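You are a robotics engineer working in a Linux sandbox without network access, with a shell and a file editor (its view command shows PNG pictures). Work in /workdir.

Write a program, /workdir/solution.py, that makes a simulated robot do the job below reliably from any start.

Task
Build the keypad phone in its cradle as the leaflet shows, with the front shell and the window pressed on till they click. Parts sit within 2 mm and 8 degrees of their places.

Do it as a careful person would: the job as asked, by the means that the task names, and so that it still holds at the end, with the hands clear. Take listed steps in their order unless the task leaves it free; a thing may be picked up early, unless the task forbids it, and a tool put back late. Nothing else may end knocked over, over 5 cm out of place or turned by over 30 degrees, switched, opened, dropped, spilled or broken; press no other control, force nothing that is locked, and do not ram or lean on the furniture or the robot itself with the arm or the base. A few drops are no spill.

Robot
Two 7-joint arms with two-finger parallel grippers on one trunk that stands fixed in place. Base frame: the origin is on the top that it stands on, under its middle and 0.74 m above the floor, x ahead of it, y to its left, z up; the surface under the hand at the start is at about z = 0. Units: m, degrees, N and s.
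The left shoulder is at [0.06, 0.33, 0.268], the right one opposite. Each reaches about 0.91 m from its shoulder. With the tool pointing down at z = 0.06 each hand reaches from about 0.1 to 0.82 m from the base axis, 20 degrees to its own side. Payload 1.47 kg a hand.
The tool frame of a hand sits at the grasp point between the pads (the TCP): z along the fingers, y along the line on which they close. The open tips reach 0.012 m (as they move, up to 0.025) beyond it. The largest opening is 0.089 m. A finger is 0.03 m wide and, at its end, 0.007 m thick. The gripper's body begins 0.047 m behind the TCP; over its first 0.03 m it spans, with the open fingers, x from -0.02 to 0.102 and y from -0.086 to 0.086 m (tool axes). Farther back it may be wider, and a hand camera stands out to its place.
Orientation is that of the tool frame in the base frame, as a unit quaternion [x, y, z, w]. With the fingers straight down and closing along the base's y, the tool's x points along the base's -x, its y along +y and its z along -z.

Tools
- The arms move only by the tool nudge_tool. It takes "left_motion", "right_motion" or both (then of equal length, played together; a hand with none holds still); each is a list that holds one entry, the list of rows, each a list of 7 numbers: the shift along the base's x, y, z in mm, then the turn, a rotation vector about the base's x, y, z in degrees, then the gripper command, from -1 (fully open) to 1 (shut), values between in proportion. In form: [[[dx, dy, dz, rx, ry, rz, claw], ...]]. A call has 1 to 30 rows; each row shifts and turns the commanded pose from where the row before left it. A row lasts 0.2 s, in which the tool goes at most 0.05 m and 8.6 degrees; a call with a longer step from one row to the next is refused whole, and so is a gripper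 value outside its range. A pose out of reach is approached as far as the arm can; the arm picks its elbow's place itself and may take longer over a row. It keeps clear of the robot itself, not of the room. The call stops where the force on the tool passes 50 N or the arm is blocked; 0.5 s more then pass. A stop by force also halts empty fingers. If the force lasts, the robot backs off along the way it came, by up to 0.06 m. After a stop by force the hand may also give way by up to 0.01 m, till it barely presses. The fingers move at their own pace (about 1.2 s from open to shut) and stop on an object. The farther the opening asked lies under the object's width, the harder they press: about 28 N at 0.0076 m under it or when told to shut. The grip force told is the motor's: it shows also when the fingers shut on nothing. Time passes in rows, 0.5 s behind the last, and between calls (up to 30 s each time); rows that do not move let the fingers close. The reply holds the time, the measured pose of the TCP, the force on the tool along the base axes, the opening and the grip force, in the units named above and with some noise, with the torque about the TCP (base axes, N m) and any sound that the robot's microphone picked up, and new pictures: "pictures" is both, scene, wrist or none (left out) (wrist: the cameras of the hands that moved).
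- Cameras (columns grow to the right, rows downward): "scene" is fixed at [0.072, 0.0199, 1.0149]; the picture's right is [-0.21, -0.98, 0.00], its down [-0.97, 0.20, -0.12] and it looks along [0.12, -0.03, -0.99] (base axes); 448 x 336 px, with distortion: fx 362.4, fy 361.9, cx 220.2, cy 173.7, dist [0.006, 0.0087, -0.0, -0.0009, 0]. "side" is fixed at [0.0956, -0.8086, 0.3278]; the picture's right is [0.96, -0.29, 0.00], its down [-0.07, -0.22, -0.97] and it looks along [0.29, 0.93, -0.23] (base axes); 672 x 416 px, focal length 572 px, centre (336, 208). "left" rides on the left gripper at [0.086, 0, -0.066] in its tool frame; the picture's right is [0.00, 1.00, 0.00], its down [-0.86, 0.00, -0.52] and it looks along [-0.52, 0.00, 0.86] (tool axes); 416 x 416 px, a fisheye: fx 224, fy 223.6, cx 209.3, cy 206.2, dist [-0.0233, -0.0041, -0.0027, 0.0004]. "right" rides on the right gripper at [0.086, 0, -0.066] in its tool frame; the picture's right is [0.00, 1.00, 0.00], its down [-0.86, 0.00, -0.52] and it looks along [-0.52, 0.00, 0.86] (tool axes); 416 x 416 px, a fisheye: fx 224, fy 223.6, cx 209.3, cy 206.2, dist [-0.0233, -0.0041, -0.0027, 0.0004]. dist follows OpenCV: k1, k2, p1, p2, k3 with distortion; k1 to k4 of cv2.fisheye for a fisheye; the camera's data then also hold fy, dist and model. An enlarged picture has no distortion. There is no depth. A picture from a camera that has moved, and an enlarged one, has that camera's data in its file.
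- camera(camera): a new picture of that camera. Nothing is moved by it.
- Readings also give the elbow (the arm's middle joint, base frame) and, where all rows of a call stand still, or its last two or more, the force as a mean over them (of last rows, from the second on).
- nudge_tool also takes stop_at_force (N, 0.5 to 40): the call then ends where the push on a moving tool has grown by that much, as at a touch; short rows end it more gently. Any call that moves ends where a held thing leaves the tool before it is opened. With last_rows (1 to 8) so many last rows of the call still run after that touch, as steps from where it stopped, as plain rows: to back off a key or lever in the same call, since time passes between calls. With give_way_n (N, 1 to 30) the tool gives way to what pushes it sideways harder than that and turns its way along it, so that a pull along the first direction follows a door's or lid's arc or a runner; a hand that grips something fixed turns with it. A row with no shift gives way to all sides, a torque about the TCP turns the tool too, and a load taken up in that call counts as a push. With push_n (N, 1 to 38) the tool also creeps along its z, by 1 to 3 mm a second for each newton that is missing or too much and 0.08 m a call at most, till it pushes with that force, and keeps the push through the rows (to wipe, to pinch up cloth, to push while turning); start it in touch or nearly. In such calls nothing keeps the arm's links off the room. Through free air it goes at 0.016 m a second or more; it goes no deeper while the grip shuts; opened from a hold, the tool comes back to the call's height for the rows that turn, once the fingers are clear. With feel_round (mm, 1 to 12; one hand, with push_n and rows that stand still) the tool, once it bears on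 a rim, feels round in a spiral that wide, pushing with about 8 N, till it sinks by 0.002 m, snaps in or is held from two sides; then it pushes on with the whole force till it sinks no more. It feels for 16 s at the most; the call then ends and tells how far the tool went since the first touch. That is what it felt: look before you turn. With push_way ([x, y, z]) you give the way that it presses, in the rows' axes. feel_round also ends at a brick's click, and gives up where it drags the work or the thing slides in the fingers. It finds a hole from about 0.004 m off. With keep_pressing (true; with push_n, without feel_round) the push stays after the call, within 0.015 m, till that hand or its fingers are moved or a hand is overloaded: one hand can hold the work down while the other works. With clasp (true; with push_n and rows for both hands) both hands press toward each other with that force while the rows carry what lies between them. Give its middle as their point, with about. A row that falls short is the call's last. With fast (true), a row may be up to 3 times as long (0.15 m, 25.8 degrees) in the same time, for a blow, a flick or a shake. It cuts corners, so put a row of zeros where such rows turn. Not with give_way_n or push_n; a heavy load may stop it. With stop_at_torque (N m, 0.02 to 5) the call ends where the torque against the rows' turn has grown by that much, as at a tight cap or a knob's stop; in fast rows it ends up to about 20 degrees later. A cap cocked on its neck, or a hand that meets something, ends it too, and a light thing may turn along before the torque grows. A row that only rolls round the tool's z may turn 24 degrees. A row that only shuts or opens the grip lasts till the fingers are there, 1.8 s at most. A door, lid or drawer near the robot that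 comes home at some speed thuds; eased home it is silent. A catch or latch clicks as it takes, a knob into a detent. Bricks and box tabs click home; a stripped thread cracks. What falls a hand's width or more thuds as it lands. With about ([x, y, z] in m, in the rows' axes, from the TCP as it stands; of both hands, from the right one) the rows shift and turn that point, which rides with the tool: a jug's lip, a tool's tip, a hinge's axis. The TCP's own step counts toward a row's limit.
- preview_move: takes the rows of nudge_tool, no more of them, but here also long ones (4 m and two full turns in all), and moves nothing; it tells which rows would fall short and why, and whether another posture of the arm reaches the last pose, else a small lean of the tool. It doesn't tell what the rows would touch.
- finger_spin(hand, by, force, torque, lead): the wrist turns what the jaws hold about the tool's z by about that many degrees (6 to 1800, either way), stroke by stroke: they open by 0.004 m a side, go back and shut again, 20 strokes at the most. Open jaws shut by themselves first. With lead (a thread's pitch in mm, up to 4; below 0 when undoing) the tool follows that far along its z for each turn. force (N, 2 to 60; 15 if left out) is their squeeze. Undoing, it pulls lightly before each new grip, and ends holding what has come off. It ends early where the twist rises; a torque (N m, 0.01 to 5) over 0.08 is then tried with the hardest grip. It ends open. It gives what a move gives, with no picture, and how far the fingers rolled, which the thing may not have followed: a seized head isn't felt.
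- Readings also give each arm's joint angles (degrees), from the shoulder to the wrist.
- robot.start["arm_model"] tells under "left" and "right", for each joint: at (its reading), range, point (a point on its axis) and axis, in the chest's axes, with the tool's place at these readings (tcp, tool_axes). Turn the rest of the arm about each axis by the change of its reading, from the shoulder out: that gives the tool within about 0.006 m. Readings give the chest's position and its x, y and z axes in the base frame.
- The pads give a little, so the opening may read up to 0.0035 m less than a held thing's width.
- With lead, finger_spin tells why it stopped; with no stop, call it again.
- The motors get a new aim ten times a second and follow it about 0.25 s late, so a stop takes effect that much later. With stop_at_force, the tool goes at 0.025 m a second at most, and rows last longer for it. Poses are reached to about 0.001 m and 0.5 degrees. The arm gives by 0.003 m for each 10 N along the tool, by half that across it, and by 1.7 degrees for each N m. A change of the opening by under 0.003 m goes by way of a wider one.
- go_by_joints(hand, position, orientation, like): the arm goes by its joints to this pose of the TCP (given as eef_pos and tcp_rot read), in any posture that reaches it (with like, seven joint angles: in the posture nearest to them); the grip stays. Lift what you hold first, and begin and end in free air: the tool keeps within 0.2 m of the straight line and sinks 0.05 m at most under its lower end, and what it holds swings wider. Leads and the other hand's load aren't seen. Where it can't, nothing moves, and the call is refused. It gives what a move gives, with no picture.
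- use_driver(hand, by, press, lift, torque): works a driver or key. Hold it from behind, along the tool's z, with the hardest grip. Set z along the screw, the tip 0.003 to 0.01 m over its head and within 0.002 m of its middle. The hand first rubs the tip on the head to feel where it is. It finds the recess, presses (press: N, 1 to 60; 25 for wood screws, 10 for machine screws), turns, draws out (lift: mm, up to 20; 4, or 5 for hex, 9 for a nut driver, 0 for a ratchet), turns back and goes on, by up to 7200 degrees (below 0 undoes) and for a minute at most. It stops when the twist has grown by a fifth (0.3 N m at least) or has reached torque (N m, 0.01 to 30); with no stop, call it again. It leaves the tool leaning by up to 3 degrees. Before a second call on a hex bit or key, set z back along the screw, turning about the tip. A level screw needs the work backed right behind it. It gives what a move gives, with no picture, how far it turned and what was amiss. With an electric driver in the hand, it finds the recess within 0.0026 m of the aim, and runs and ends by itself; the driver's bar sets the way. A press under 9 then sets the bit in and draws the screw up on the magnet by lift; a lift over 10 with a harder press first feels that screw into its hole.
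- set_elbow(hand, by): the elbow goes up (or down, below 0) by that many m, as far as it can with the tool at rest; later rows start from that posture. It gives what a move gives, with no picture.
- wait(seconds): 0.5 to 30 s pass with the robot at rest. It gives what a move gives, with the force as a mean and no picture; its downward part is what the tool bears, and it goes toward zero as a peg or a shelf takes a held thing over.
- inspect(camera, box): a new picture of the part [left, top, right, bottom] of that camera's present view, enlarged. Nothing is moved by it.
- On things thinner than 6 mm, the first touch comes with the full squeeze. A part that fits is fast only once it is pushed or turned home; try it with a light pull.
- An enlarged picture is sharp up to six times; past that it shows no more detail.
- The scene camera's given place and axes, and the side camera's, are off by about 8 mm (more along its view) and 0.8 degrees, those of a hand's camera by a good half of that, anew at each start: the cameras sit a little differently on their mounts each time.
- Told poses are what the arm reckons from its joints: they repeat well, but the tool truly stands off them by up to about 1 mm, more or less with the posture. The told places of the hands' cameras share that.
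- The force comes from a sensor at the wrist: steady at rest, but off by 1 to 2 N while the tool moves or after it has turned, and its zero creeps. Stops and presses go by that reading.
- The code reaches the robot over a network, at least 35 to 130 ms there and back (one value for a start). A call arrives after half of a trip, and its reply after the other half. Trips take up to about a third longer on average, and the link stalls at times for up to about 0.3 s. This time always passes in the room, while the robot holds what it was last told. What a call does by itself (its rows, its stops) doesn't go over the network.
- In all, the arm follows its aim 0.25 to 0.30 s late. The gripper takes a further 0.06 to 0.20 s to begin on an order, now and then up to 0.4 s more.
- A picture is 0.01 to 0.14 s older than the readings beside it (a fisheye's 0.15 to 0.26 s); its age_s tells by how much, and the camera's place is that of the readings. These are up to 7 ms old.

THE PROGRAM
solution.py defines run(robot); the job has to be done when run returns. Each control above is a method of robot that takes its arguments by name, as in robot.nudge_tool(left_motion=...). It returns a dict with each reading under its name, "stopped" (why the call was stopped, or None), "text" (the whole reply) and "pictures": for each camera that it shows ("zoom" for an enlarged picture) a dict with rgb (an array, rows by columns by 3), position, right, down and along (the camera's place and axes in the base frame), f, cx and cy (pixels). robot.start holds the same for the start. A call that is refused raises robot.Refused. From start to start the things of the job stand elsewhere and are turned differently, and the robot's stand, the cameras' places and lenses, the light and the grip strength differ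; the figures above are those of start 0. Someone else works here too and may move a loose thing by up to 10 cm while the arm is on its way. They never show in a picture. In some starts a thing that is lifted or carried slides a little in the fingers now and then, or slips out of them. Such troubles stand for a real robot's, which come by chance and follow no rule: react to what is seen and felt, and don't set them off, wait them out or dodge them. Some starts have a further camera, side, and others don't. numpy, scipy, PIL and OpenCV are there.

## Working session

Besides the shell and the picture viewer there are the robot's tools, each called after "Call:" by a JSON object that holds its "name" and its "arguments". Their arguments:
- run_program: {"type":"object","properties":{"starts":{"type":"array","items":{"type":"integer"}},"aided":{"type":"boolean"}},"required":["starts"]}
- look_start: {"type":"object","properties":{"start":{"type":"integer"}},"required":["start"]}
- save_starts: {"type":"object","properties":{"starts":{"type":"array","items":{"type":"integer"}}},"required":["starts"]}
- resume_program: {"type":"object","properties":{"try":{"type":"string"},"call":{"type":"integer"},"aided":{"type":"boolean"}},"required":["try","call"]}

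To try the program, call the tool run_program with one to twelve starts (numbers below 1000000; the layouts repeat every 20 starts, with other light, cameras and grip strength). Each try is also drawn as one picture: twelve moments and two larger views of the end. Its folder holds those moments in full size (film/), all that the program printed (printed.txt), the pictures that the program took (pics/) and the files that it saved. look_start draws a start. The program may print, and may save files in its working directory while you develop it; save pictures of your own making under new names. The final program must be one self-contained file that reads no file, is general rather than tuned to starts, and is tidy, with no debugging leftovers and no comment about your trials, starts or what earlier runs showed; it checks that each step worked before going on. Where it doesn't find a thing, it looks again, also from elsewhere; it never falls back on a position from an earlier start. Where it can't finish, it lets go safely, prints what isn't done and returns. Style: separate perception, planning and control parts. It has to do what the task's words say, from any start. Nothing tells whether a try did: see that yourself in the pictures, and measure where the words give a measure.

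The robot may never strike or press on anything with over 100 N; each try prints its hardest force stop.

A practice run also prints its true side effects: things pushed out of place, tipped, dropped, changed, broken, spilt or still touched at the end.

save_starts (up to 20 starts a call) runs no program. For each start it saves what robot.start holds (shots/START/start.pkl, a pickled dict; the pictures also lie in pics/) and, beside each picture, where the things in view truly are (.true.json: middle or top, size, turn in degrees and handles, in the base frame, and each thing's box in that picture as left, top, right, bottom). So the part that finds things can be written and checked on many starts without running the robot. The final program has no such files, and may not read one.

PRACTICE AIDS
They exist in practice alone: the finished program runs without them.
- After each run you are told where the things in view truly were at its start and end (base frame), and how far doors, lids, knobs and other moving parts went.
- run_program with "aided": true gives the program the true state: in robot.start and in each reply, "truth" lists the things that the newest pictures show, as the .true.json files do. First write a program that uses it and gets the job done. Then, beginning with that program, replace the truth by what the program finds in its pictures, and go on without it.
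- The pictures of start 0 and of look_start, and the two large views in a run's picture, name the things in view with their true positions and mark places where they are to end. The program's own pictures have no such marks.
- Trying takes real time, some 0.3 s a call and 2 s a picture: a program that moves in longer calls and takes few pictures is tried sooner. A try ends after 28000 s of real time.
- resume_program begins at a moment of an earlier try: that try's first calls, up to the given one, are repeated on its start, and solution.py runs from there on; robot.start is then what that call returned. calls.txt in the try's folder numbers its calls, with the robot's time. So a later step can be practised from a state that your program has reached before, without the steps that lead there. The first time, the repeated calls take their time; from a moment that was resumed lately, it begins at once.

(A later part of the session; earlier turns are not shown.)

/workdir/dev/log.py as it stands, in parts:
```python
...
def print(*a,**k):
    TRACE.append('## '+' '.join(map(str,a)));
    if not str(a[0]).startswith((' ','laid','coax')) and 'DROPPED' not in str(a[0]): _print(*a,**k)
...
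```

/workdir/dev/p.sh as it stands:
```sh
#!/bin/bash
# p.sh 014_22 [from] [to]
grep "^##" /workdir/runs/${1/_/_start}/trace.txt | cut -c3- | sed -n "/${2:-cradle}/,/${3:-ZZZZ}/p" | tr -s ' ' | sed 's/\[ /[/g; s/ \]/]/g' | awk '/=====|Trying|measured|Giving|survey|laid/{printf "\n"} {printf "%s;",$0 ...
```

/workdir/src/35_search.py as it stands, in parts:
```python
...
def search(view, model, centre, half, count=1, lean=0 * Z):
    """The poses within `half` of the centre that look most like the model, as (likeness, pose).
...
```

View /workdir/v/a.png

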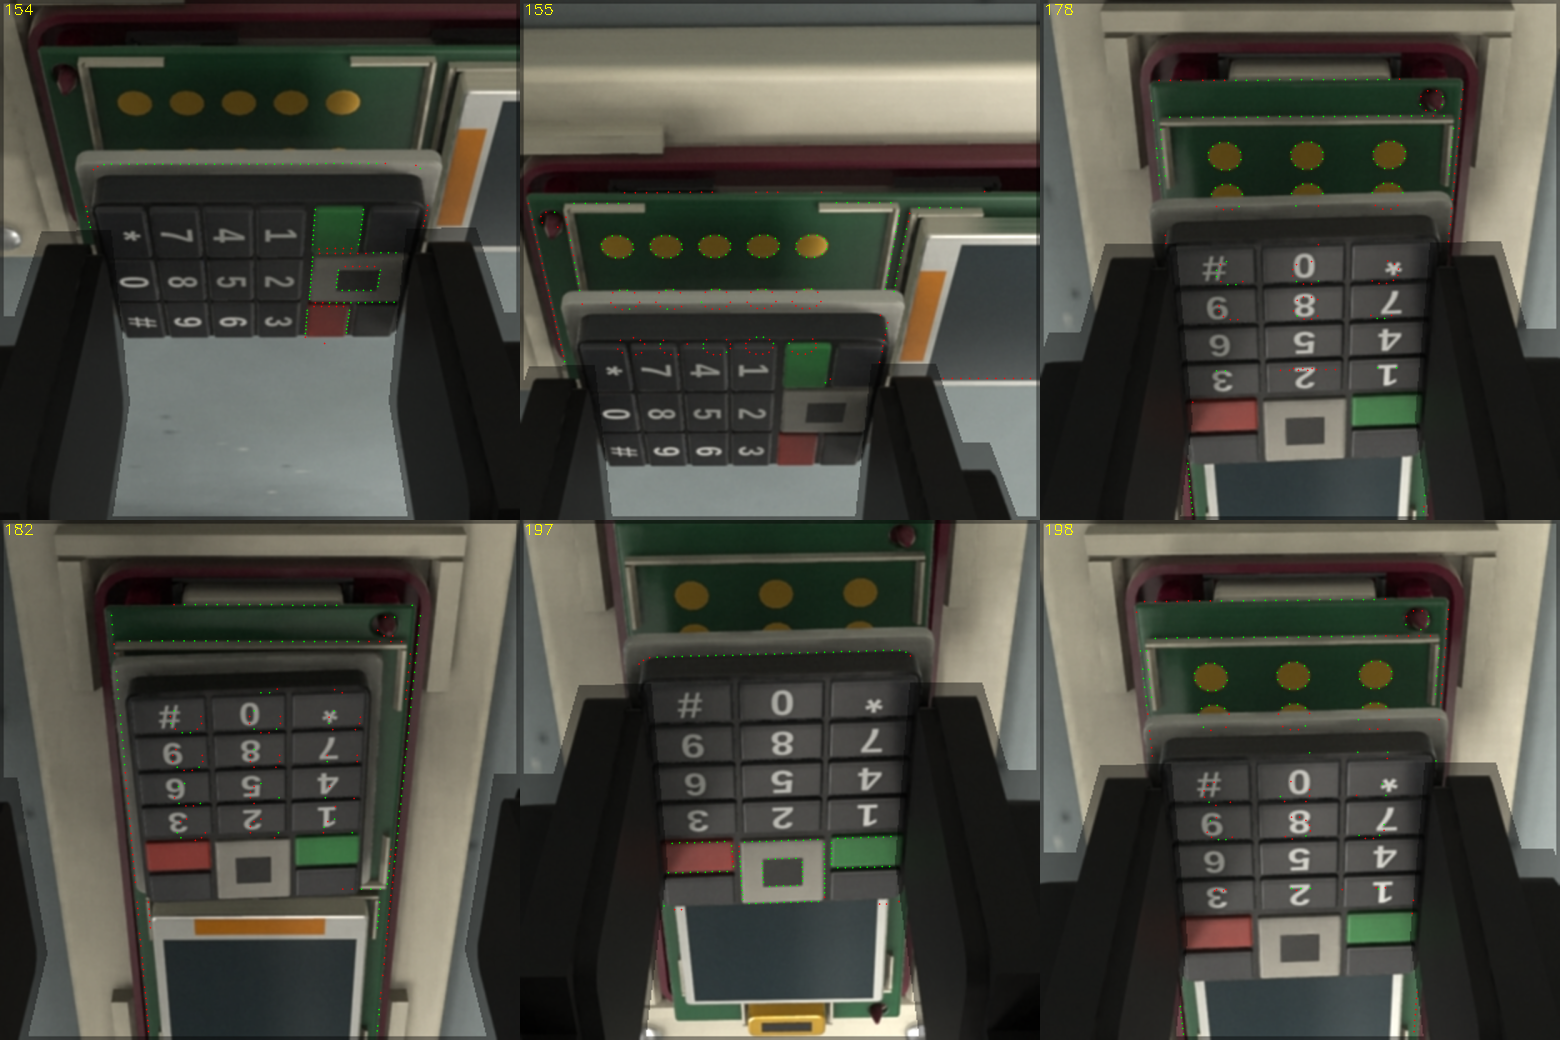

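```bash
cd /workdir && cat > dev/stats.py <<'E'
import glob,re,collections,sys,numpy as np
H=collections.defaultdict(lambda:collections.defaultdict(list))
for d in sorted(sum((glob.glob('/workdir/runs/%s_start*'%a) for a in sys.argv[1:]),[])):
    try: lines=[l for l in open(d+'/trace.txt').read().split('\n') if l.startswith('##')]
    except: continue
    for i,l in enumerate(lines):
        g=re.match(r'## +===== ([a-z ]+) t=',l)
        if g: name=g[1]
        g=re.match(r'## +PRESSED (\S+)',l)
        if g and 'done' in lines[i+2]: H[name]['press'].append(float(g[1]));H[name]['off'].append(np.hypot(*np.array(re.search(r'\[(.*)\]',lines[i+1])[1].split(),float)[:2]))
        g=re.match(r'## +touch (\S+)',l)
        if g and 'plan' in lines[i-1] and 'None' not in lines[i-1]: H[name]['pick'].append(float(g[1]))
        g=re.match(r'## +v\d+ in hand (\S+) \[([^\]]*)\]',l)
        if g: v=np.array(g[2].split(),float);H[name]['slide'].append(np.linalg.norm(v[:3]));H[name]['sx'].append(v[0])
for n,h in H.items(): print(n[:8],len(h['press']),' '.join('%s %.2f±%.2f (%.1f..%.1f)'%(k,np.median(v),np.std(v),min(v),max(v)) for k,v in h.items()),'>1.1:',sum(np.array(h['slide'])>1.1))
E
python3 dev/stats.py 019 026; grep -B7 -A3 "! the fingers did not meet the back" runs/026_start71/trace.txt | cut -c1-170;  grep -A1 "calibrated\|cradle" runs/026_start71/trace.txt | grep "##"; W=800 dev/p.sh 026_75 "= front" "= display w"
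```

```text
vibratio 24 pick 0.10±0.29 (-0.7..0.7) slide 0.50±0.23 (0.1..0.9) sx -0.45±0.35 (-0.9..0.4) press 0.07±0.21 (-0.4..0.6) off 0.45±0.24 (0.1..1.1) >1.1: 0
camera m 24 pick 0.10±0.27 (-0.4..0.7) slide 0.51±1.10 (0.1..5.5) sx -0.45±1.39 (-2.0..5.5) press -0.03±0.23 (-0.5..0.7) off 0.55±0.25 (0.0..1.1) >1.1: 5
loudspea 23 pick 0.10±0.37 (-0.4..1.3) slide 0.32±0.31 (0.0..1.3) sx -0.20±0.48 (-0.7..1.3) press -0.13±0.20 (-0.6..0.2) off 0.32±0.23 (0.1..0.9) >1.1: 2
antenna  20 pick 0.10±0.27 (-0.4..0.6) slide 0.36±0.27 (0.1..1.2) sx -0.25±0.45 (-0.7..1.2) press -0.03±0.19 (-0.4..0.3) off 0.34±0.13 (0.1..0.7) >1.1: 1
battery 19 pick 0.70±0.44 (0.2..2.3) slide 0.30±1.53 (0.1..7.1) sx -0.10±1.63 (-7.1..0.6) press 0.40±0.16 (0.0..0.6) off 0.32±0.15 (0.1..0.6) >1.1: 1
main boa 19 pick 0.50±0.49 (-0.2..2.0) slide 0.22±0.15 (0.0..0.6) sx 0.00±0.26 (-0.6..0.4) press 0.06±0.14 (-0.0..0.5) off 0.28±0.13 (0.0..0.5) >1.1: 0
earpiece 19 pick 0.10±0.33 (-0.6..0.9) slide 0.22±0.13 (0.0..0.5) sx 0.00±0.24 (-0.5..0.4) press -0.27±0.22 (-0.8..0.1) off 0.36±0.22 (0.0..1.0) >1.1: 0
display 19 pick 0.30±0.32 (-0.6..0.9) slide 0.20±0.15 (0.1..0.6) sx 0.00±0.26 (-0.6..0.4) press -0.02±0.22 (-0.4..0.6) off 0.36±0.13 (0.1..0.6) >1.1: 0
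key mat 19 pick 0.20±0.39 (-0.8..0.7) slide 0.22±0.52 (0.0..2.0) sx 0.00±0.57 (-1.1..2.0) press -0.08±0.28 (-0.3..0.9) off 0.42±0.24 (0.2..1.2) >1.1: 2
front sh 19 pick -0.10±0.29 (-0.8..0.5) slide 0.39±0.23 (0.1..0.9) sx -0.35±0.25 (-0.9..0.0) press -0.15±0.34 (-0.8..0.7) off 0.50±0.36 (0.1..1.4) >1.1: 0
display  19 pick 0.35±0.52 (-0.4..2.2) slide 0.20±0.22 (0.1..1.0) sx -0.10±0.30 (-1.0..0.4) press -0.06±0.29 (-0.5..0.8) off 0.60±0.18 (0.2..0.9) >1.1: 0
35 r go_by [0 0 0]  pos [242.1 -88.3  69.6] F [-0.8, -0.8, -7.2] open 88.8/88.9 g0  
39 r go_by [0 0 0]  pos [242.4 -77.7  69.8] F [-1.3, -1.0, -10.2] open 88.8/88.9 g0  
43 r go_by [0 0 0]  pos [242.5 -67.8  69.7] F [-1.0, -0.9, -7.1] open 88.8/88.9 g0  
49 r nudge [0. 0. 0.]  pos [242.5 -67.9  69.7] F [-0.9, -0.8, -7.4] open 3.6/4.0 g0  
50 r go_by [0 0 0]  pos [242.4 -65.1  63. ] F [-0.9, -0.8, -7.1] open 3.6/4.0 g0  
52 r nudge [  0.    0.  -20.9] {'stop_at_force': 3} pos [242.7 -65.3  42.3] F [-0.1, 0.1, 0.1] open 3.6/4.0 g0  
##    feel True [-0.1  0.1  0.2]
##    ! the fingers did not meet the back shell where it w
## Trying again: the fingers did not meet the back shell where it was seen.
53 r nudge [0. 0. 0.]  pos [242.7 -65.4  42.2] F [-0.1, -0.2, 0.3] open 7.3/7.6 g0  
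55 r nudge [ 0.   0.  20.8]  pos [242.8 -65.5  63.1] F [0.0, 0.2, -0.2] open 7.3/7.6 g0  
##    v2 cradle [242.3 -78.   12. ] y-90.1 t0.0 leaflet [ 430.3 -106.     0. ] y-3.0 t55.0
##    v12 calibrated right [242.9 -80.3  12.2] y-90.1 t0.0
##    v18 calibrated left [243.  -80.1  12.4] y-90.0 t0.0

 ===== front shell t=692 real 1437;
 v121 measured front shell left 0.90 [367. -260.3 5.] y-81.8 t0.0 TRUE 367,-260,11 y-82 t0; plan left cost 0.0 w47 bite 5.1 drop 0.0 off 0 tilt 0 0 ; touch 0.0; v122 confirm 0.76 [0.4 -0.4 0.1]; settle False 1 [0.6 -0.4 0.1]; grip 46.8 20N ; v123 in hand 0.58 [-0.3 -0.1 0. -0.1 -0.3 0.2] TRUE 293,-79,40 y-90 t0 exp [293.1 -79.1 40.]; v124 seat 0.20 [0. 0. 0.]; feel True [0.5 -0.3 2.9]; v125 confirm 0.54 [1. -2.4 -0.3]; ! the front shell lies beside its seat;
 Trying again: the front shell lies beside its seat.;
 v127 measured front shell left 0.82 [293.8 -79.5 20.8] y-90.4 t0.0 TRUE 294,-79,23 y-90 t0; coax front shell [-0.7 0.2 -4.4 0. 0. 0.1]; ! the fingers did not meet the front shell;
 Trying again: the fingers did not meet the front shell.;
 v129 measured front shell left 0.82 [294. -78.9 16.4] y-90.4 t0.0 TRUE 294,-79,23 y-90 t0; coax front shell [-0.9 -0.3 0. 0. 0. 0.1]; heard snap; touch 0.2; v130 confirm 0.76 [-0.3 -1.1 -0.2]; touch -0.4; v131 seat 0.00 [0. 0. 0.]; v132 confirm 0.72 [-0.2 -1.4 -0.3]; PRESSED -0.45 1; off [0.2 1.4 0.3]; done TRUE 293,-80,22 y-90 t0;
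 ===== display window t=789 real 1572;
```

```bash
cd /workdir && W=420 dev/p.sh 026_70 "= display w" | grep -v "^ Trying"
```

```text
 ===== display window t=845 real 1596;
 v144 measured display window left 0.94 [212.3 -127. 12.] y75.2 t0.0 TRUE 212,-127,13 y-105 t0; plan left cost 3.5 w38 bite 4.2 drop 3.5 off 0 tilt 0 0 ; touch 0.8; v145 confirm 0.97 [-0.4 -0.4 -0.1]; settle False 3 [0.1 0. 0.3]; grip 38.0 27N ; ! the display window slipped out of the fingers;
 v147 measured display window left 0.37 NONE near [275. -42. 8.] TRUE 269,-70,8 y0 t22;
 v159 measured display window left 0.99 [269.5 -70.2 8.5] y-0.4 t22.3 TRUE 269,-70,8 y0 t22; plan left cost 10.7 w44 bite 4.2 drop 0.0 off -4 tilt 22 None ; v160 confirm 0.94 [-0.6 -0.2 0.1]; feel False [0.3 0.1 1.]; grip 43.9 26N ; feel True [0.1 -0.4 5.];
 laid down display window;
 v162 measured display window left 0.92 [193.8 21.9 0.] y0.0 t0.0 TRUE 194,22,1 y0 t0; plan left cost 14.8 w38 bite 2.0 drop 0.0 off -15 tilt 52 None ; v163 confirm 0.96 [0.7 0.2 -0.1]; feel True [2. 0.1 1.4]; grip 38.0 26N ; ! R; creep left [203.8 20.9 62.6] y-0.3 t127.7 [271.1 129.8 73.] y139.5 t134.2; crept [2. -0. -2. 0. 0. -0. -0.]; ! R; creep left [270.8 129.8 72.4] y138.9 t134.4 [381.9 203.9 63.] y-82.4 t127.7
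 v164 measured display window left 0.00 NONE near [307. 184. 8.] TRUE 225,208,4 y144 t6;
 v176 measured display window right 0.95 [224.3 209.2 5.2] y143.9 t5.7 TRUE 225,208,4 y144 t6; plan right cost 10.8 w38 bite 4.0 drop 0.0 off -2 tilt 0 None ; v177 confirm 1.00 [-0. 0.1 -0.]; feel True [-0.2 -0.2 2.2]; ! the fingers did not get hold of the display window;
 v179 measured display window right 0.99 [225. 211.8 5.5] y143.3 t5.8 TRUE 226,211,4 y143 t6; plan right cost 11.3 w44 bite 4.0 drop 0.0 off -2 tilt 0 None ; v180 confirm 0.99 [0.2 0.3 -0.]; feel True [-0.4 0.3 2.5]; ! the fingers did not get hold of the display window;
 v182 measured display window right 0.99 [225.6 212.4 5.6] y142.8 t6.0 TRUE 226,211,4 y143 t6; plan right cost 12.1 w38 bite 3.7 drop 0.0 off 9 tilt 8 None ; v183 confirm 1.00 [-0.2 -0.5 -0.1]; feel True [0.3 0.2 2.4]; grip 38.0 20N ; ! the display window slipped out of the fingers;
 v185 measured display window right 0.95 [195.3 23.2 0.] y143.5 t0.0 TRUE 195,23,1 y143 t0; plan right cost 14.2 w38 bite 2.0 drop 0.0 off -15 tilt 58 None ; v186 confirm 0.52 [-0.7 1.2 -0.]; feel True [-0.7 1.1 2.3]; grip 38.0 24N ; ! R; creep right [290.3 -198.3 73.2] y-90.0 t179.8 [382.3 201.3 63.] y-82.2 t122.0; crept [-0. 0. 0. -0. -0. 0. 0.]; feel True [0.4 0.7 4.6];
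 laid down display window;
 v188 measured display window right 0.99 [380.4 214.4 12.] y97.9 t0.0 TRUE 381,213,13 y-82 t0; plan right cost 3.5 w38 bite 4.2 drop 3.5 off 0 tilt 0 0 ; touch 2.2; v189 confirm 0.88 [0. -0.4 0.1]; settle False 1 [0.2 -0.1 0.1]; grip 37.7 23N ; v190 in hand 0.86 [-1. -0. 0. 0.1 -0.9 0.6] TRUE 293,-2,45 y90 t0 exp [292.9 -0.9 45.7]; v191 seat 0.77 [0. -0.6 -0.]; settle False 9 [0.1 0.2 -0.7]; v192 confirm 0.54 [-0.2 1
```

```bash
cd /workdir; wc -l src/*.py; cat src/80_builder.py
```

```text
    12 src/00_head.py
    83 src/10_geometry.py
   110 src/20_models.py
   149 src/25_catalogue.py
   156 src/30_edges.py
   271 src/35_search.py
   243 src/50_arms.py
   201 src/55_grasps.py
   194 src/60_hand.py
   261 src/70_bench.py
   317 src/80_builder.py
  1997 total
# --------------------------------------------------------------------------------------
# Control: building the phone
# --------------------------------------------------------------------------------------

TRIES_PER_PART = 14


class Builder:
    """Takes the leaflet's steps, and checks each before the next."""

    def __init__(self, robot):
        self.bench = Bench(robot)
        self.failed_grips = []          # the tool's poses at which the present part was not got hold of

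    def plan(self, model, seat=None):
        """The hand and the grasp with which to take the part, if possible right to the seat given; or Nones."""
        bench, choices = self.bench, []
        T = bench.lying[model]

        def cost(grasp):
            goal = T @ grasp.tool
            return grasp.cost + 2.5 * sum(np.linalg.norm(goal[:3, 3] - failed[:3, 3]) < 8
                                          and abs(goal[:3, 1] @ failed[:3, 1]) > 0.98 for failed in self.failed_grips)

        others, hands = bench.things(bench.active, without=model), bench.by_ease(T[:3, 3])
        special = [] if model in SEATS else [*rolling_grasps(model, T, others)]
        if model.size[2] < 3:
            special = [grasp for grasp in corner_grasps(model, T, others)
                       if has_room_for_hand(T @ grasp.tool, grasp.opening, others, bench.room)]
        for step, margin, good_enough in ((90, 1.2, COST_OF_REGRASP), (6, 1.2, 2 * COST_OF_REGRASP), (6, 0.4, np.inf)):
            options = sorted([*special, *grasps(model, T, others, seat, step, margin)], key=cost)
            for rank, hand in enumerate(hands):
                for grasp in options:
                    places = [T] if grasp.seat_yaw is None else [T, bench.seat(hand, model) @ turn(Z, grasp.seat_yaw)]
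                    if all(hand.can_reach(place @ grasp.tool, grasp.opening) for place in places):
                        choices.append((cost(grasp) + rank, hand, grasp))
                        break
            if any(choice[0] < good_enough for choice in choices):
                break
        return min(choices, key=score_of)[1:] if choices else (None, None)

    @staticmethod
    def touch(hand, model, goal):
        """Sets the fingertips on the part. Returns how far above the goal they met it."""
        hand.set_opening(touching_opening(model))
        hand.travel(hovering(goal))
        if not hand.settle(moved(goal, 4 * Z), 0.7) and not hand.feel(moved(goal, -3.5 * Z)):
            raise Mishap(f"the fingers did not meet the {model.name}")
        return hand.tool[2, 3] - goal[2, 3]

    def pressing_pose(self, hand, model, T, way=0 * X):
        """The handiest pose for pressing on the part that lies at T, from which the hand can go the way given."""
        choices = [(aside + np.linalg.norm(difference(goal, hand.tool)[3:]) / 12, goal)
                   for aside, goal in pressing_poses(model, T, self.bench.things(hand, without=model))
                   if all(hand.can_reach(end, touching_opening(model)) for end in (goal, moved(goal, way)))]
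        if not choices:
            raise Mishap(f"the fingers cannot get at the {model.name}")
        return min(choices, key=score_of)[1]

    def pick(self, hand, model, grasp):
        """Takes the part up, and returns its pose in the tool's frame.

        Touch tells a part's height better than sight does, so one bound for its seat is felt first.
        """
        bench, T = self.bench, self.bench.lying[model]
        bench.use(hand)
        self.failed_grips.append(T @ grasp.tool)
        if grasp.seat_yaw is not None:
            T = moved(T, Z * self.touch(hand, model, touching(model, T, T @ grasp.tool)))
            hand.rise()
        hand.set_opening(grasp.opening)
        hand.travel(hovering(T @ grasp.tool))
        T = bench.lying[model] = bench.confirm(hand, model, T)
        goal = T @ grasp.tool
        if not hand.settle(goal @ pose((grasp.bite + 2.5) / goal[2, 2] * Z), 0.6):
            if grasp.seat_yaw is None:
                hand.feel(moved(goal, -1.5 * Z))
            else:
                hand.settle(goal, 0.7, 0.35)
        if hand.tool[2, 3] - goal[2, 3] > 1:
            raise Mishap(f"something is in the fingers' way beside the {model.name}")
        hand.grip(model, grasp.width)
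        held = inverse(hand.tool) @ T
        self.failed_grips.pop()
        hand.rise()
        return moved(held, -Y * apply(held, model.top)[1])

    def lay_down(self, hand, model, grasp, held, goal):
        """Lowers the held part at the tool's pose given until it rests, and lets go."""
        hand.travel(hovering(goal))
        if not hand.feel(moved(goal, 8 * Z), step=4):
            hand.feel(moved(goal, -4 * Z))
        T = hand.tool @ held
        self.bench.lying[model] = flat(*T[:3, 3], yaw_of(T))
        hand.set_opening(grasp.opening + 2)
        hand.rise()

    def raised_places(self, hand, model):
        """Poses at which a thin part lies with its edges free: on a vacant stand, or in its seat."""
        bench = self.bench
        for stand in (stand for stand in STANDS.values() if stand in bench.lying):
            top = bench.lying[stand] @ pose(stand.top)
            if not bench.is_taken(model, top):
                yaws = itertools.product((0, 12, -12), range(0, 360, model.symmetry // 2))
                yield from (top @ turn(Z, askew + yaw) for askew, yaw in yaws)
        yield from (bench.seat(hand, model) @ turn(Z, yaw) for yaw in range(0, 360, model.symmetry))

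    def free_spot(self, hand, model, grasp, held):
        """A pose of the tool at which the held part can be laid down, to be taken anew."""
        bench, now = self.bench, hand.tool @ turn(Y, grasp.roll)
        lowest = np.r_[apply(now @ held, model.corners), apply(now, finger_sweep(0, grasp.opening))][:, 2].min()
        foot, others = np.r_[apply(now @ held, model.top)[:2], lowest], bench.things(hand, without=model)
        raised = [T @ inverse(held) for T in self.raised_places(hand, model)] if grasp.is_low else []
        on_table = (flat(*place, yaw) @ moved(now, -foot)
                    for place in free_places(model, bench.things(hand), bench.room, hand.phone[:3, 3])
                    for yaw in (0, 45, -45, 90, -90, 135, -135, 180))
        for goal in itertools.chain(raised, on_table):
            if not (grasp.roll or grasp.is_low) or has_room_for_hand(goal, grasp.opening, others, bench.room):
                if hand.can_reach(hovering(goal) if grasp.roll else goal, grasp.opening):
                    return goal
        return bench.lying[model] @ inverse(held)

    def insert(self, hand, model, grasp, held):
        """Sets the held part into its seat and lets go. Returns False, still holding it, if it will not go in."""
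        bench, seat_turn = self.bench, turn(Z, grasp.seat_yaw)
        hand.travel(hovering(bench.seat(hand, model) @ seat_turn @ inverse(held)))
        seen = in_fingers(hand.view(apply(hand.tool @ held, model.top), model.radius + 7), model, hand.tool, held)
        slide = difference(seen, hand.tool @ held)
        if np.linalg.norm(slide[:3]) > 2 or np.linalg.norm(slide[3:5]) > 3:
            return False
        held = inverse(hand.tool) @ seen
        bench.sight_seat(hand, model, hand.tool @ held)
        goal = bench.seat(hand, model) @ seat_turn @ inverse(held)
        if not (self.poise(hand, goal, grasp.drop) if grasp.drop else self.feel_in(hand, goal)):
            return False
        bench.lying[model] = goal @ held
        hand.set_opening(grasp.width + ROOM_TO_RELEASE)
        hand.rise()
        return True

    @staticmethod
    def poise(hand, goal, drop):
        """Holds a part just over its pocket, touching nothing. Tells whether that worked."""
        hand.settle(moved(goal, (drop + 3) * Z), 0.8)
        return any(not hand.settle(moved(goal, (drop + higher) * Z), 0.3, 0.4) for higher in (0, 0.5, 1))

    @staticmethod
    def feel_in(hand, goal):
        """Lowers a part onto its seat, trying a little to each side if it catches. Tells whether that worked."""
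        for way in (0 * X, X, -X, Y, -Y):
            aim = goal @ pose(0.8 * way)
            if not hand.settle(moved(aim, 7 * Z), 0.3):
                hand.feel(moved(aim, -2 * Z))
            if hand.tool[2, 3] - goal[2, 3] < (2 if hand.load in CLICKING else 1.3):
                return True
        return False

    def bring(self, model):
        """Takes the part to its seat, or to where it can be taken better. Tells whether it is in its seat."""
        hand, grasp = self.plan(model, self.bench.seat(self.bench.active, model) if model in SEATS else None)
        if grasp is None or len(self.failed_grips) > 3:
            self.failed_grips.clear()
            self.make_room(model)
            return False
        try:
            held = self.pick(hand, model, grasp)
            if grasp.seat_yaw is None:
                self.lay_down(hand, model, grasp, held, self.free_spot(hand, model, grasp, held))
            elif self.insert(hand, model, grasp, held):
                return True
            else:
                self.lay_down(hand, model, grasp, held, self.bench.lying[model] @ inverse(held))
        except Slip:
            self.bench.lying[model] = flat(*apply(hand.tool, 24 * Z)[:2], 8)
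            raise
        return False

    def coax(self, hand, model):
        """Slides a part from the edge of its seat into it, under the fingertips, and rubs a large one round."""
        T, seat = self.bench.lying[model], self.bench.seat(hand, model, like=self.bench.lying[model])
        self.touch(hand, model, self.pressing_pose(hand, model, T))
        way = np.r_[seat[:2, 3] - T[:2, 3], 0]
        steps = [np.r_[way + 2 * unit(way), Z * wrap(yaw_of(seat) - yaw_of(T))] / 6] * 6
        if not model.is_small:
            steps += [np.r_[apply(turn(Z, yaw), 1.2 * unit(way)), 0, 0, 0] for yaw in range(105, 465, 30)]
        hand.push(4, steps)
        hand.withdraw()
        self.bench.lying[model] = seat

    def drag_clear(self, model):
        """Draws a part that the fingers cannot get round into the open, under the fingertips."""
        bench, hand, T = self.bench, self.bench.active, self.bench.lying[model]
        way = way_into_the_open(model, T, bench.things(hand, without=model), bench.room)
        self.touch(hand, model, self.pressing_pose(hand, model, T, way))
        hand.push(4, [np.r_[way / 24, 0, 0, 0]] * 24)
        hand.withdraw()
        bench.lying[model] = moved(T, 0.8 * way)

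    def press_home(self, hand, model):
        """Presses on the part in its seat with the fingertips, till it clicks if it is one that does."""
        bench = self.bench
        T = bench.lying[model] = bench.confirm(hand, model, bench.lying[model])
        if not bench.is_at_seat(hand, model, (2.5, 10)):
            raise Mishap(f"the {model.name} lies beside its seat")
        expected = self.pressing_pose(hand, model, bench.seat(hand, model, like=T))
        height = self.touch(hand, model, expected)
        for force in (10, 20, 32) if model in CLICKING else (8,):
            if not hand.clicks if model in CLICKING else height > 0.6:
                hand.push(force)
                height = self.touch(hand, model, expected)
        hand.withdraw()
        bench.sight_seat(hand, model, T)
        bench.lying[model] = bench.confirm(hand, model, bench.seat(hand, model, like=T))
        print("   PRESSED", round(height, 2), hand.clicks)
        if not -2.5 < height < 0.95 or not bench.is_at_seat(hand, model, (1.5, 6)):
            raise Mishap(f"the {model.name} does not sit in its seat")
        if model in CLICKING and not hand.clicks:
            raise Mishap(f"the {model.name} has not clicked")
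        bench.built[model] = inverse(hand.phone) @ bench.lying.pop(model)

    def shift_on_stand(self, model, corner):
        """Sets a part toward one corner of its stand, to bare what may lie under its overhang."""
        bench, stand = self.bench, STANDS[model]
        hand, grasp = self.plan(model) if bench.locate(model) else (None, None)
        if grasp:
            held = self.pick(hand, model, grasp)
            place = bench.lying[stand] @ pose((corner[0] * (stand.size[0] / 2 - 9), corner[1] * 5, stand.size[2]))
            self.lay_down(hand, model, grasp, held, place @ inverse(held))

    def make_room(self, model):
        """Frees a part that the fingers cannot get round."""
        for cover in self.bench.on_stands() if model.is_small else ():
            place = apply(inverse(self.bench.lying[cover]), self.bench.lying[model][:3, 3])
            if cover.solids[0].distance(place) < 1 and place[2] < 0:
                return self.shift_on_stand(cover, -np.sign(place))
        return self.drag_clear(model)

    def find(self, model):
        """Locates the part, if need be under the overhang of another. Returns what it lies there as."""
        bench = self.bench
        if body := bench.locate(model):
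            return body
        for cover, corner in itertools.product(bench.on_stands() if model.is_small else (), ((1, 1), (-1, -1))):
            self.persist(self.shift_on_stand, cover, corner)
            if body := bench.locate(model, [bench.lying[STANDS[cover]][:3, 3]]):
                return body
        bench.disturbed.add(model)
        if body := bench.locate(model):
            return body
        raise Mishap(f"the {model.name} is nowhere to be seen")

    def install(self, model):
        """Gets the part into its seat, starting over as often as something goes wrong."""
        bench, coaxed = self.bench, 0
        self.failed_grips.clear()
        bench.room.shunned.clear()
        for hand in bench.hands:
            hand.clicks = 0
        for _ in range(TRIES_PER_PART):
            body = self.find(model)
            try:
                if body is model and coaxed < 3 and bench.is_at_seat(bench.active, model, (4.5, 25)):
                    coaxed += 1
                    self.coax(bench.active, model)
                else:
                    coaxed = 0
                    if not self.bring(body):
                        continue
                return self.press_home(bench.active, model)
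            except Mishap as mishap:
                print(f"Trying again: {mishap}.")
                self.let_go()
        raise Mishap(f"the {model.name} would not go in")

    def let_go(self):
        """Sets down whatever is still held, right where the hand is, and lifts the hand."""
        hand = self.bench.active
        if hand is not None:
            with contextlib.suppress(Slip):
                if hand.load:
                    hand.feel(moved(hand.aim, Z * (15 - hand.aim[2, 3])), step=3)
            hand.set_opening(min(hand.opening + ROOM_TO_RELEASE, FULL_OPENING))
            hand.rise()

    def persist(self, step, *arguments):
        """Takes a step, and again if it goes wrong."""
        for _ in range(3):
            try:
                return step(*arguments)
            except Mishap as mishap:
                print(f"Trying again: {mishap}.")
                self.let_go()
        return step(*arguments)

    def build(self):
        bench = self.bench
        for step in (bench.clear_hands, bench.find_cradle, bench.find_leaflet):
            self.persist(step)
        for hand in bench.by_ease(bench.cradle[:3, 3]):
            self.persist(bench.calibrate, hand)
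        self.persist(bench.survey)
        for model in SEATS:
            self.install(model)


def run(robot):
    builder = Builder(robot)
    try:
        builder.build()
    except Mishap as mishap:
        print(f"Giving up: {mishap}.")
    finally:
        with contextlib.suppress(Mishap):
            builder.let_go()
            builder.bench.use(None)
    missing = [model.name for model in SEATS if model not in builder.bench.built]
    print(f"Not done: {', '.join(missing)}." if missing else "The phone is built.")
```

```bash
cd /workdir; cat src/60_hand.py; cat dev/log.py; cat dev/ed.py
```

```text
# --------------------------------------------------------------------------------------
# Control: one hand
# --------------------------------------------------------------------------------------

STILL = np.zeros(6)
LOOK_OPENING = 60               # at which the fingers hide little from the hand's camera


class Mishap(Exception):
    """A step went wrong, and may be tried again."""


class Refusal(Mishap):
    """A move cannot be made, and nothing was touched."""


class Slip(Mishap):
    """A part fell out of the fingers."""


class Hand:
    """Moves one arm, works its fingers and takes pictures with its camera."""

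    def __init__(self, robot, side, arm, room):
        self.robot, self.side, self.arm, self.room = robot, side, arm, room
        self.reply, self.lens = robot.start, robot.start["pictures"][side]
        self.aim, self.asked_opening, self.steady = self.tool, FULL_OPENING, False
        camera = frame(1000 * np.array(self.lens["position"]), [self.lens[k] for k in ("right", "down", "along")])
        self.mount = inverse(self.tool) @ camera
        self.phone = None           # the back shell's pose as this arm reckons it
        self.load = None            # the part between the fingers
        self.clicks = 0             # how many the microphone has picked up
        self.trail = []             # the latest stops, as (pose, joint angles)

    @property
    def tool(self):
        return pose(1000 * np.array(self.reply[self.side + "_eef_pos"]),
                    Rotation.from_quat(self.reply[self.side + "_tcp_rot"]).as_rotvec(degrees=True))

    @property
    def joints(self):
        return np.array(self.reply[self.side + "_joint angles"], float)

    @property
    def opening(self):
        return 1000 * self.reply[self.side + "_opening"]

    @property
    def force(self):
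        return np.array(self.reply[self.side + "_ft_force"])

    @property
    def claw(self):
        return float(np.clip(1 - 2 * self.asked_opening / FULL_OPENING, -1, 1))

    def call(self, control, **arguments):
        try:
            reply = getattr(self.robot, control)(**arguments)
        except self.robot.Refused as refusal:
            raise Refusal(f"{control} was refused: {refusal}") from refusal
        self.clicks += any(sound in str(reply.get("heard")) for sound in ("snap", "click"))
        return reply

    def act(self, control, **arguments):
        """Calls a control that gives readings. Returns why it was cut short, if it was."""
        self.reply, self.steady = self.call(control, **arguments), control == "wait"
        stopped = self.reply["stopped"]
        if stopped:
            self.aim = self.tool
        if self.load and (self.opening < self.asked_opening + 2 or "left the tool" in str(stopped)):
            lost, self.load = self.load, None
            raise Slip(f"the {lost.name} slipped out of the fingers")
        return stopped

    def play(self, steps, **options):
        """Runs rows of shifts and turns. Returns why they were cut short, if they were."""
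        rows = [[*map(float, step), self.claw] for step in steps]
        return self.act("nudge_tool", **{self.side + "_motion": [rows]}, **options)

    def move(self, goal, step=8.0, **options):
        """Goes a short way in a straight line. Returns why it was cut short, if it was."""
        way, self.aim = difference(goal, self.aim), goal
        rows = min(int(max(np.linalg.norm(way[:3]) / step, np.linalg.norm(way[3:]) / 5)) + 1, 30)
        return self.play([way / rows] * rows, **options)

    def feel(self, goal, step=1.0):
        """Goes slowly toward the goal, and tells whether it touched something on the way."""
        before = self.force
        return bool(self.move(goal, step, stop_at_force=3) or self.force[2] - before[2] > 3)

    def settle(self, goal, sideways, upward=np.inf):
        """Comes to rest at the goal, within so many mm each way. Tells whether it was stopped by a touch.

        The arm ignores tiny steps, so each correction goes with a little hop.
        """
        touches, hop = [self.feel(goal, step=4)], np.r_[2 * Z, 0, 0, 0]
        for leniency in np.linspace(1, 2.2, 13):
            error = difference(goal, self.tool)
            is_there = np.linalg.norm(error[:2]) < sideways * leniency and abs(error[2]) < upward * leniency
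            if touches[-2:] == [True, True] or is_there and not touches[-1]:
                break
            touches.append(bool(self.play([0.7 * error + hop, -hop], stop_at_force=4)))
        self.aim = self.tool if touches[-1] else goal
        return touches[-1]

    def push(self, force, steps=(STILL,) * 5):
        """Presses along the fingers, which already touch, and meanwhile takes the steps."""
        self.play([STILL, STILL, STILL, *steps], push_n=force)
        self.aim = self.tool

    def set_opening(self, opening):
        self.load, self.asked_opening = None, max(opening, 0)
        self.play([STILL] * 3)

    def grip(self, model, width):
        """Closes the fingers on the part, first gently and then firmly."""
        for squeeze in (2.5, 6):
            self.asked_opening = max(width - squeeze, 0)
            self.play([STILL] * 3)
        if self.opening < width - 1.5:
            raise Mishap(f"the fingers did not get hold of the {model.name}")
        self.load = model

    def rise(self):
        """Goes straight up to where the hand can travel."""
        for _ in range(3):
            if self.tool[2, 3] < LOWEST_TRAVEL + 2:
                self.move(moved(self.aim, Z * (LOWEST_TRAVEL + 5 - self.tool[2, 3])))

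    def withdraw(self):
        """Rises, and opens the fingers for the camera to see."""
        self.rise()
        if self.asked_opening != LOOK_OPENING:
            self.set_opening(LOOK_OPENING)

    def posture(self, goal, opening=None):
        return self.room.posture(self.arm, goal, opening or self.opening)

    def can_reach(self, goal, opening):
        """Whether the hand can come straight down to the pose."""
        return all(self.room.posture(self.arm, T, opening) is not None for T in (goal, hovering(goal)))

    def swing(self, goal, joints):
        """Goes to the pose by the arm's joints. Tells whether the robot agreed to that."""
        try:
            stopped = self.act("go_by_joints", hand=self.side, position=(goal[:3, 3] / 1000).tolist(),
                               orientation=Rotation.from_matrix(goal[:3, :3]).as_quat().tolist(), like=joints.tolist())
        except Refusal:
            return False
        if stopped:
            raise Mishap(f"the {self.side} arm was {stopped}")
        self.aim = goal
        return True

    def creep(self, goal, joints):
        """Goes the way of a swing in short stretches, slowly where it leads close by the robot itself."""
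        stretches = 1 + int(np.linalg.norm(difference(goal, self.tool) / (50, 50, 50, 25, 25, 25)))
        way = [(self.arm.placed(between)[2], between) for between in np.linspace(self.joints, joints, stretches + 1)]
        for T, between in [*way[1:-1], (goal, joints)]:
            if not self.swing(T, between):
                row = [*map(float, difference(T, self.aim)), self.claw]
                if "short" in self.call("preview_move", **{self.side + "_motion": [[row]]})["text"]:
                    raise Refusal(f"the {self.side} arm cannot get past the robot itself")
                if self.move(T, stop_at_force=8):
                    raise Mishap(f"something is in the {self.side} arm's way")

    def travel(self, goal):
        """Goes anywhere through free air. A goal that it cannot get to is shunned for a while."""
        self.rise()
        stop = goal
        try:
            stops = self.room.route(self.arm, self.joints, goal, self.opening, self.trail)
            if stops is None:
                raise Refusal(f"the {self.side} arm has no clear way")
            for stop, joints in stops:
                if not self.swing(stop, joints):
                    self.creep(stop, joints)
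                self.trail = [*self.trail[-4:], (stop, joints)]
        except Mishap as mishap:
            if not isinstance(mishap, Slip):
                self.room.shunned.append((self.arm, stop))
            raise

    def view(self, target, radius):
        """An enlarged picture of what lies within the radius of the target."""
        if not self.steady:
            self.act("wait", seconds=0.5)
        camera = self.tool @ self.mount
        circle = [apply(flat(*target, yaw), radius * X) for yaw in range(0, 360, 30)]
        box = fisheye_box(self.lens, apply(inverse(camera), circle))
        view = View(self.call("inspect", camera=self.side, box=box)["pictures"]["zoom"], camera, target, radius)
        for body in hand_outlines(self.opening):
            view.hide(apply(self.tool, body))
        return view
import pickle,time,sys
np.set_printoptions(suppress=True,linewidth=200,precision=2)
LOG=[];TRACE=[];T0=time.time();TRUTH={}
TN={'battery':'grey battery','display':'small display'}
def desc(T): return '%s y%.1f t%.1f'%(T[:3,3].round(1),yaw_of(T),tilt_of(T))
def tru(m):
    o=TRUTH.get(TN.get(m.name,m.name))
    return '' if o is None else 'TRUE %d,%d,%d y%d t%d'%(*np.round(np.array(o['centre'])*1000),o['yaw'],o['tilt'])
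_print=print
def print(*a,**k):
    TRACE.append('## '+' '.join(map(str,a)));
    if not str(a[0]).startswith((' ','laid','coax')) and 'DROPPED' not in str(a[0]): _print(*a,**k)
def wrap_(cls,name,after,before=None):
    f=getattr(cls,name)
    def g(self,*a,**k):
        if before: before(self,*a,**k)
        r=f(self,*a,**k)
        if after: after(r,self,*a,**k)
        return r
    setattr(cls,name,g)
def _call(r,h,c,**k):
    for o in r.get('truth') or []: TRUTH[o['name']]=o
    if c=='inspect': h.raw=r['pictures']['zoom'];return
    if c in('wait','preview_move'): return
    s=h.side;rows=k.get(s+'_motion',[[[0]*7]])[0]
    TRACE.append('%.0f %s %s %s %s pos %s F %s open %.1f/%.1f g%.0f %s %s'%(r['t'],s[0],c[:5],np.sum(rows,axis=0)[:3].round(1),{a:b for a,b in k.items() if a in('push_n','stop_at_force')} or '',(1000*np.array(r[s+'_eef_pos'])).round(1),r[s+'_ft_force'],1000*r[s+'_opening'],h.asked_opening,r[s+'_finger_force'],(r['stopped'] or '')[:75],r.get('heard') or ''))
    if r.get('heard'): print('   heard',r['heard'])
wrap_(Hand,'call',_call)
def _view(v,h,centre,radius):
    LOG.append(dict(pic={k:h.raw[k] for k in('rgb','f','cx','cy')},camera=v.camera,tool=h.tool,opening=h.opening,side=h.side,centre=np.array(centre),radius=radius,truth=dict(TRUTH)))
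wrap_(Hand,'view',_view)
_bf=best_fit;LAST=[0]
def best_fit(*a,**k):
    r=_bf(*a,**k);LAST[:]=r[1],LAST[0]
    if len(a)>3 and a[3]==(3,3,0,0.2,0.2,3):
        t=LOG[-1]['tool'];print('   v%d in hand %.2f'%(len(LOG)-1,r[1]),difference(inverse(t)@r[0],inverse(t)@a[2][0]).round(1),tru(a[1]),'exp',apply(a[2][0],a[1].top/2).round(1))
    if len(a[0])==1: LOG[-1].setdefault('fits',[]).append((a[1].name,a[2][0],r[0]))
    return r
_me=measure;SUP=[]
def measure(*a):
    r=_me(*a);SUP.append(r[1]);return r
_cl=clearest
def clearest(*a):
    r=_cl(*a)
    if a[3]==0: SUP.append(-r[0])
    return r
wrap_(Bench,'measure',lambda r,b,m,n:print('   v%d measured'%(len(LOG)-1),m.name,b.active.side,'%.2f'%(SUP+[0])[0],'/'.join('%.2f'%x for x in SUP[1:]),'NONE near %s'%n[:3,3].round() if r is None else desc(r[1])+('' if r[0] is m else ' BOX%s'%r[0].size),tru(m)),lambda *a:SUP.clear())
wrap_(Bench,'confirm',lambda r,b,h,m,T:print('   v%d confirm %.2f'%(len(LOG)-1,LAST[1]),difference(r,T)[[0,1,5]].round(1)))
wrap_(Bench,'sight_seat',lambda r,b,h,m,T:print('   v%d seat %.2f'%(len(LOG)-1,LAST[0]),difference(h.phone,h.old)[[0,1,5]].round(1)),lambda b,h,m,T:setattr(h,'old',h.phone))
wrap_(Bench,'calibrate',lambda r,b,h:print('   v%d calibrated'%(len(LOG)-1),h.side,desc(h.phone)))
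wrap_(Bench,'find_leaflet',lambda r,b:print('   v%d cradle'%(len(LOG)-1),desc(b.cradle),'leaflet',desc(b.room.leaflet)))
def _sv(r,b):
    out=[]
    for m in SEATS:
        o=TRUTH.get(TN.get(m.name,m.name))
        if m not in b.lying: out.append(m.name+' MISSING')
        elif o and np.linalg.norm(1000*np.array(o['centre'][:2])-b.lying[m][:2,3])>6: out.append(m.name+' OFF '+desc(b.lying[m])+tru(m))
    print('   v%d survey'%(len(LOG)-1),out,[desc(b.lying[m]) for m in PARTS_BOARDS if m in b.lying])
wrap_(Bench,'survey',_sv)
wrap_(Builder,'install',None,lambda b,m:print('   ===== %s t=%.0f real %.0f'%(m.name,b.bench.active.reply['t'],time.time()-T0)))
def _pl(r,b,m,*_):
    h,g=r;b.g=g
    if g is None: return print("   plan NONE")
    print('   plan',h.side,'cost %.1f w%.0f bite %.1f drop %.1f off %.0f tilt %.0f'%(g.cost,g.width,g.bite,g.drop,apply(inverse(g.tool),m.top)[0],180-tilt_of(g.tool)),g.seat_yaw,g.roll or '')
wrap_(Builder,'plan',_pl)
def _fl(r,h,goal,step=1.0):
    if (step==1 or r) and sys._getframe(2).f_code.co_name!='touch': print('   feel',r,difference(h.tool,goal)[:3].round(1))
wrap_(Hand,'feel',_fl)
wrap_(Hand,'grip',lambda r,h,*a,**k:print('   grip %.1f %.0fN'%(h.opening,h.reply[h.side+'_finger_force']),k or ''))
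_tc=Builder.touch
def touch(*a):
    r=_tc(*a);print('   touch %.1f'%r);return r
Builder.touch=staticmethod(touch)
def _st(r,h,goal,s,u=9):
    if u<9: print('   settle',r,len(TRACE)-h.n0,difference(h.tool,goal)[:3].round(1))
wrap_(Hand,'settle',_st,lambda h,*a:setattr(h,'n0',len(TRACE)))
Mishap.__init__=lambda s,*a:(Exception.__init__(s,*a),print('   !',str(a[0]).replace('go_by_joints was refused: it found no way there; nothing moved','R')[:50]))[0]
wrap_(Builder,'coax',None,lambda b,h,m:print('coax',m.name,difference(b.bench.seat(h,m,like=b.bench.lying[m]),b.bench.lying[m]).round(1)))
wrap_(Bench,'is_at_seat',lambda r,b,h,m,w:w[0]==1.5 and print('   off',difference(b.seat(h,m,like=b.lying[m]),b.lying[m])[[0,1,5]].round(1)))
wrap_(Builder,'lay_down',lambda r,b,h,m,*a:print('laid down',m.name))
wrap_(Builder,'drag_clear',lambda r,b,m:print('   dragged to',desc(b.bench.lying[m])))
wrap_(Builder,'press_home',lambda r,b,h,m:print('   done',tru(m)))
wrap_(Hand,'creep',lambda r,h,g,j:print('   crept',(h.joints-j).round()),lambda h,g,j:print('   creep',h.side,desc(h.tool),desc(g)))
_run=run
def run(robot):
    try: _run(robot)
    finally:
        pickle.dump(LOG,open('views.pkl','wb'));open('trace.txt','w').write('\n'.join(TRACE)+'\n');_print('real',round(time.time()-T0))
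def sub(f,a,b):
    import glob
    f=glob.glob('/workdir/src/%s*'%f)[0]
    s=open(f).read();assert s.count(a)==1,(f,a,s.count(a));open(f,'w').write(s.replace(a,b))
def between(f,a,b,new):
    import glob
    f=glob.glob('/workdir/src/%s*'%f)[0]
    s=open(f).read();i=s.index(a);j=s.index(b,i) if b else len(s);open(f,'w').write(s[:i]+new+s[j:])
```

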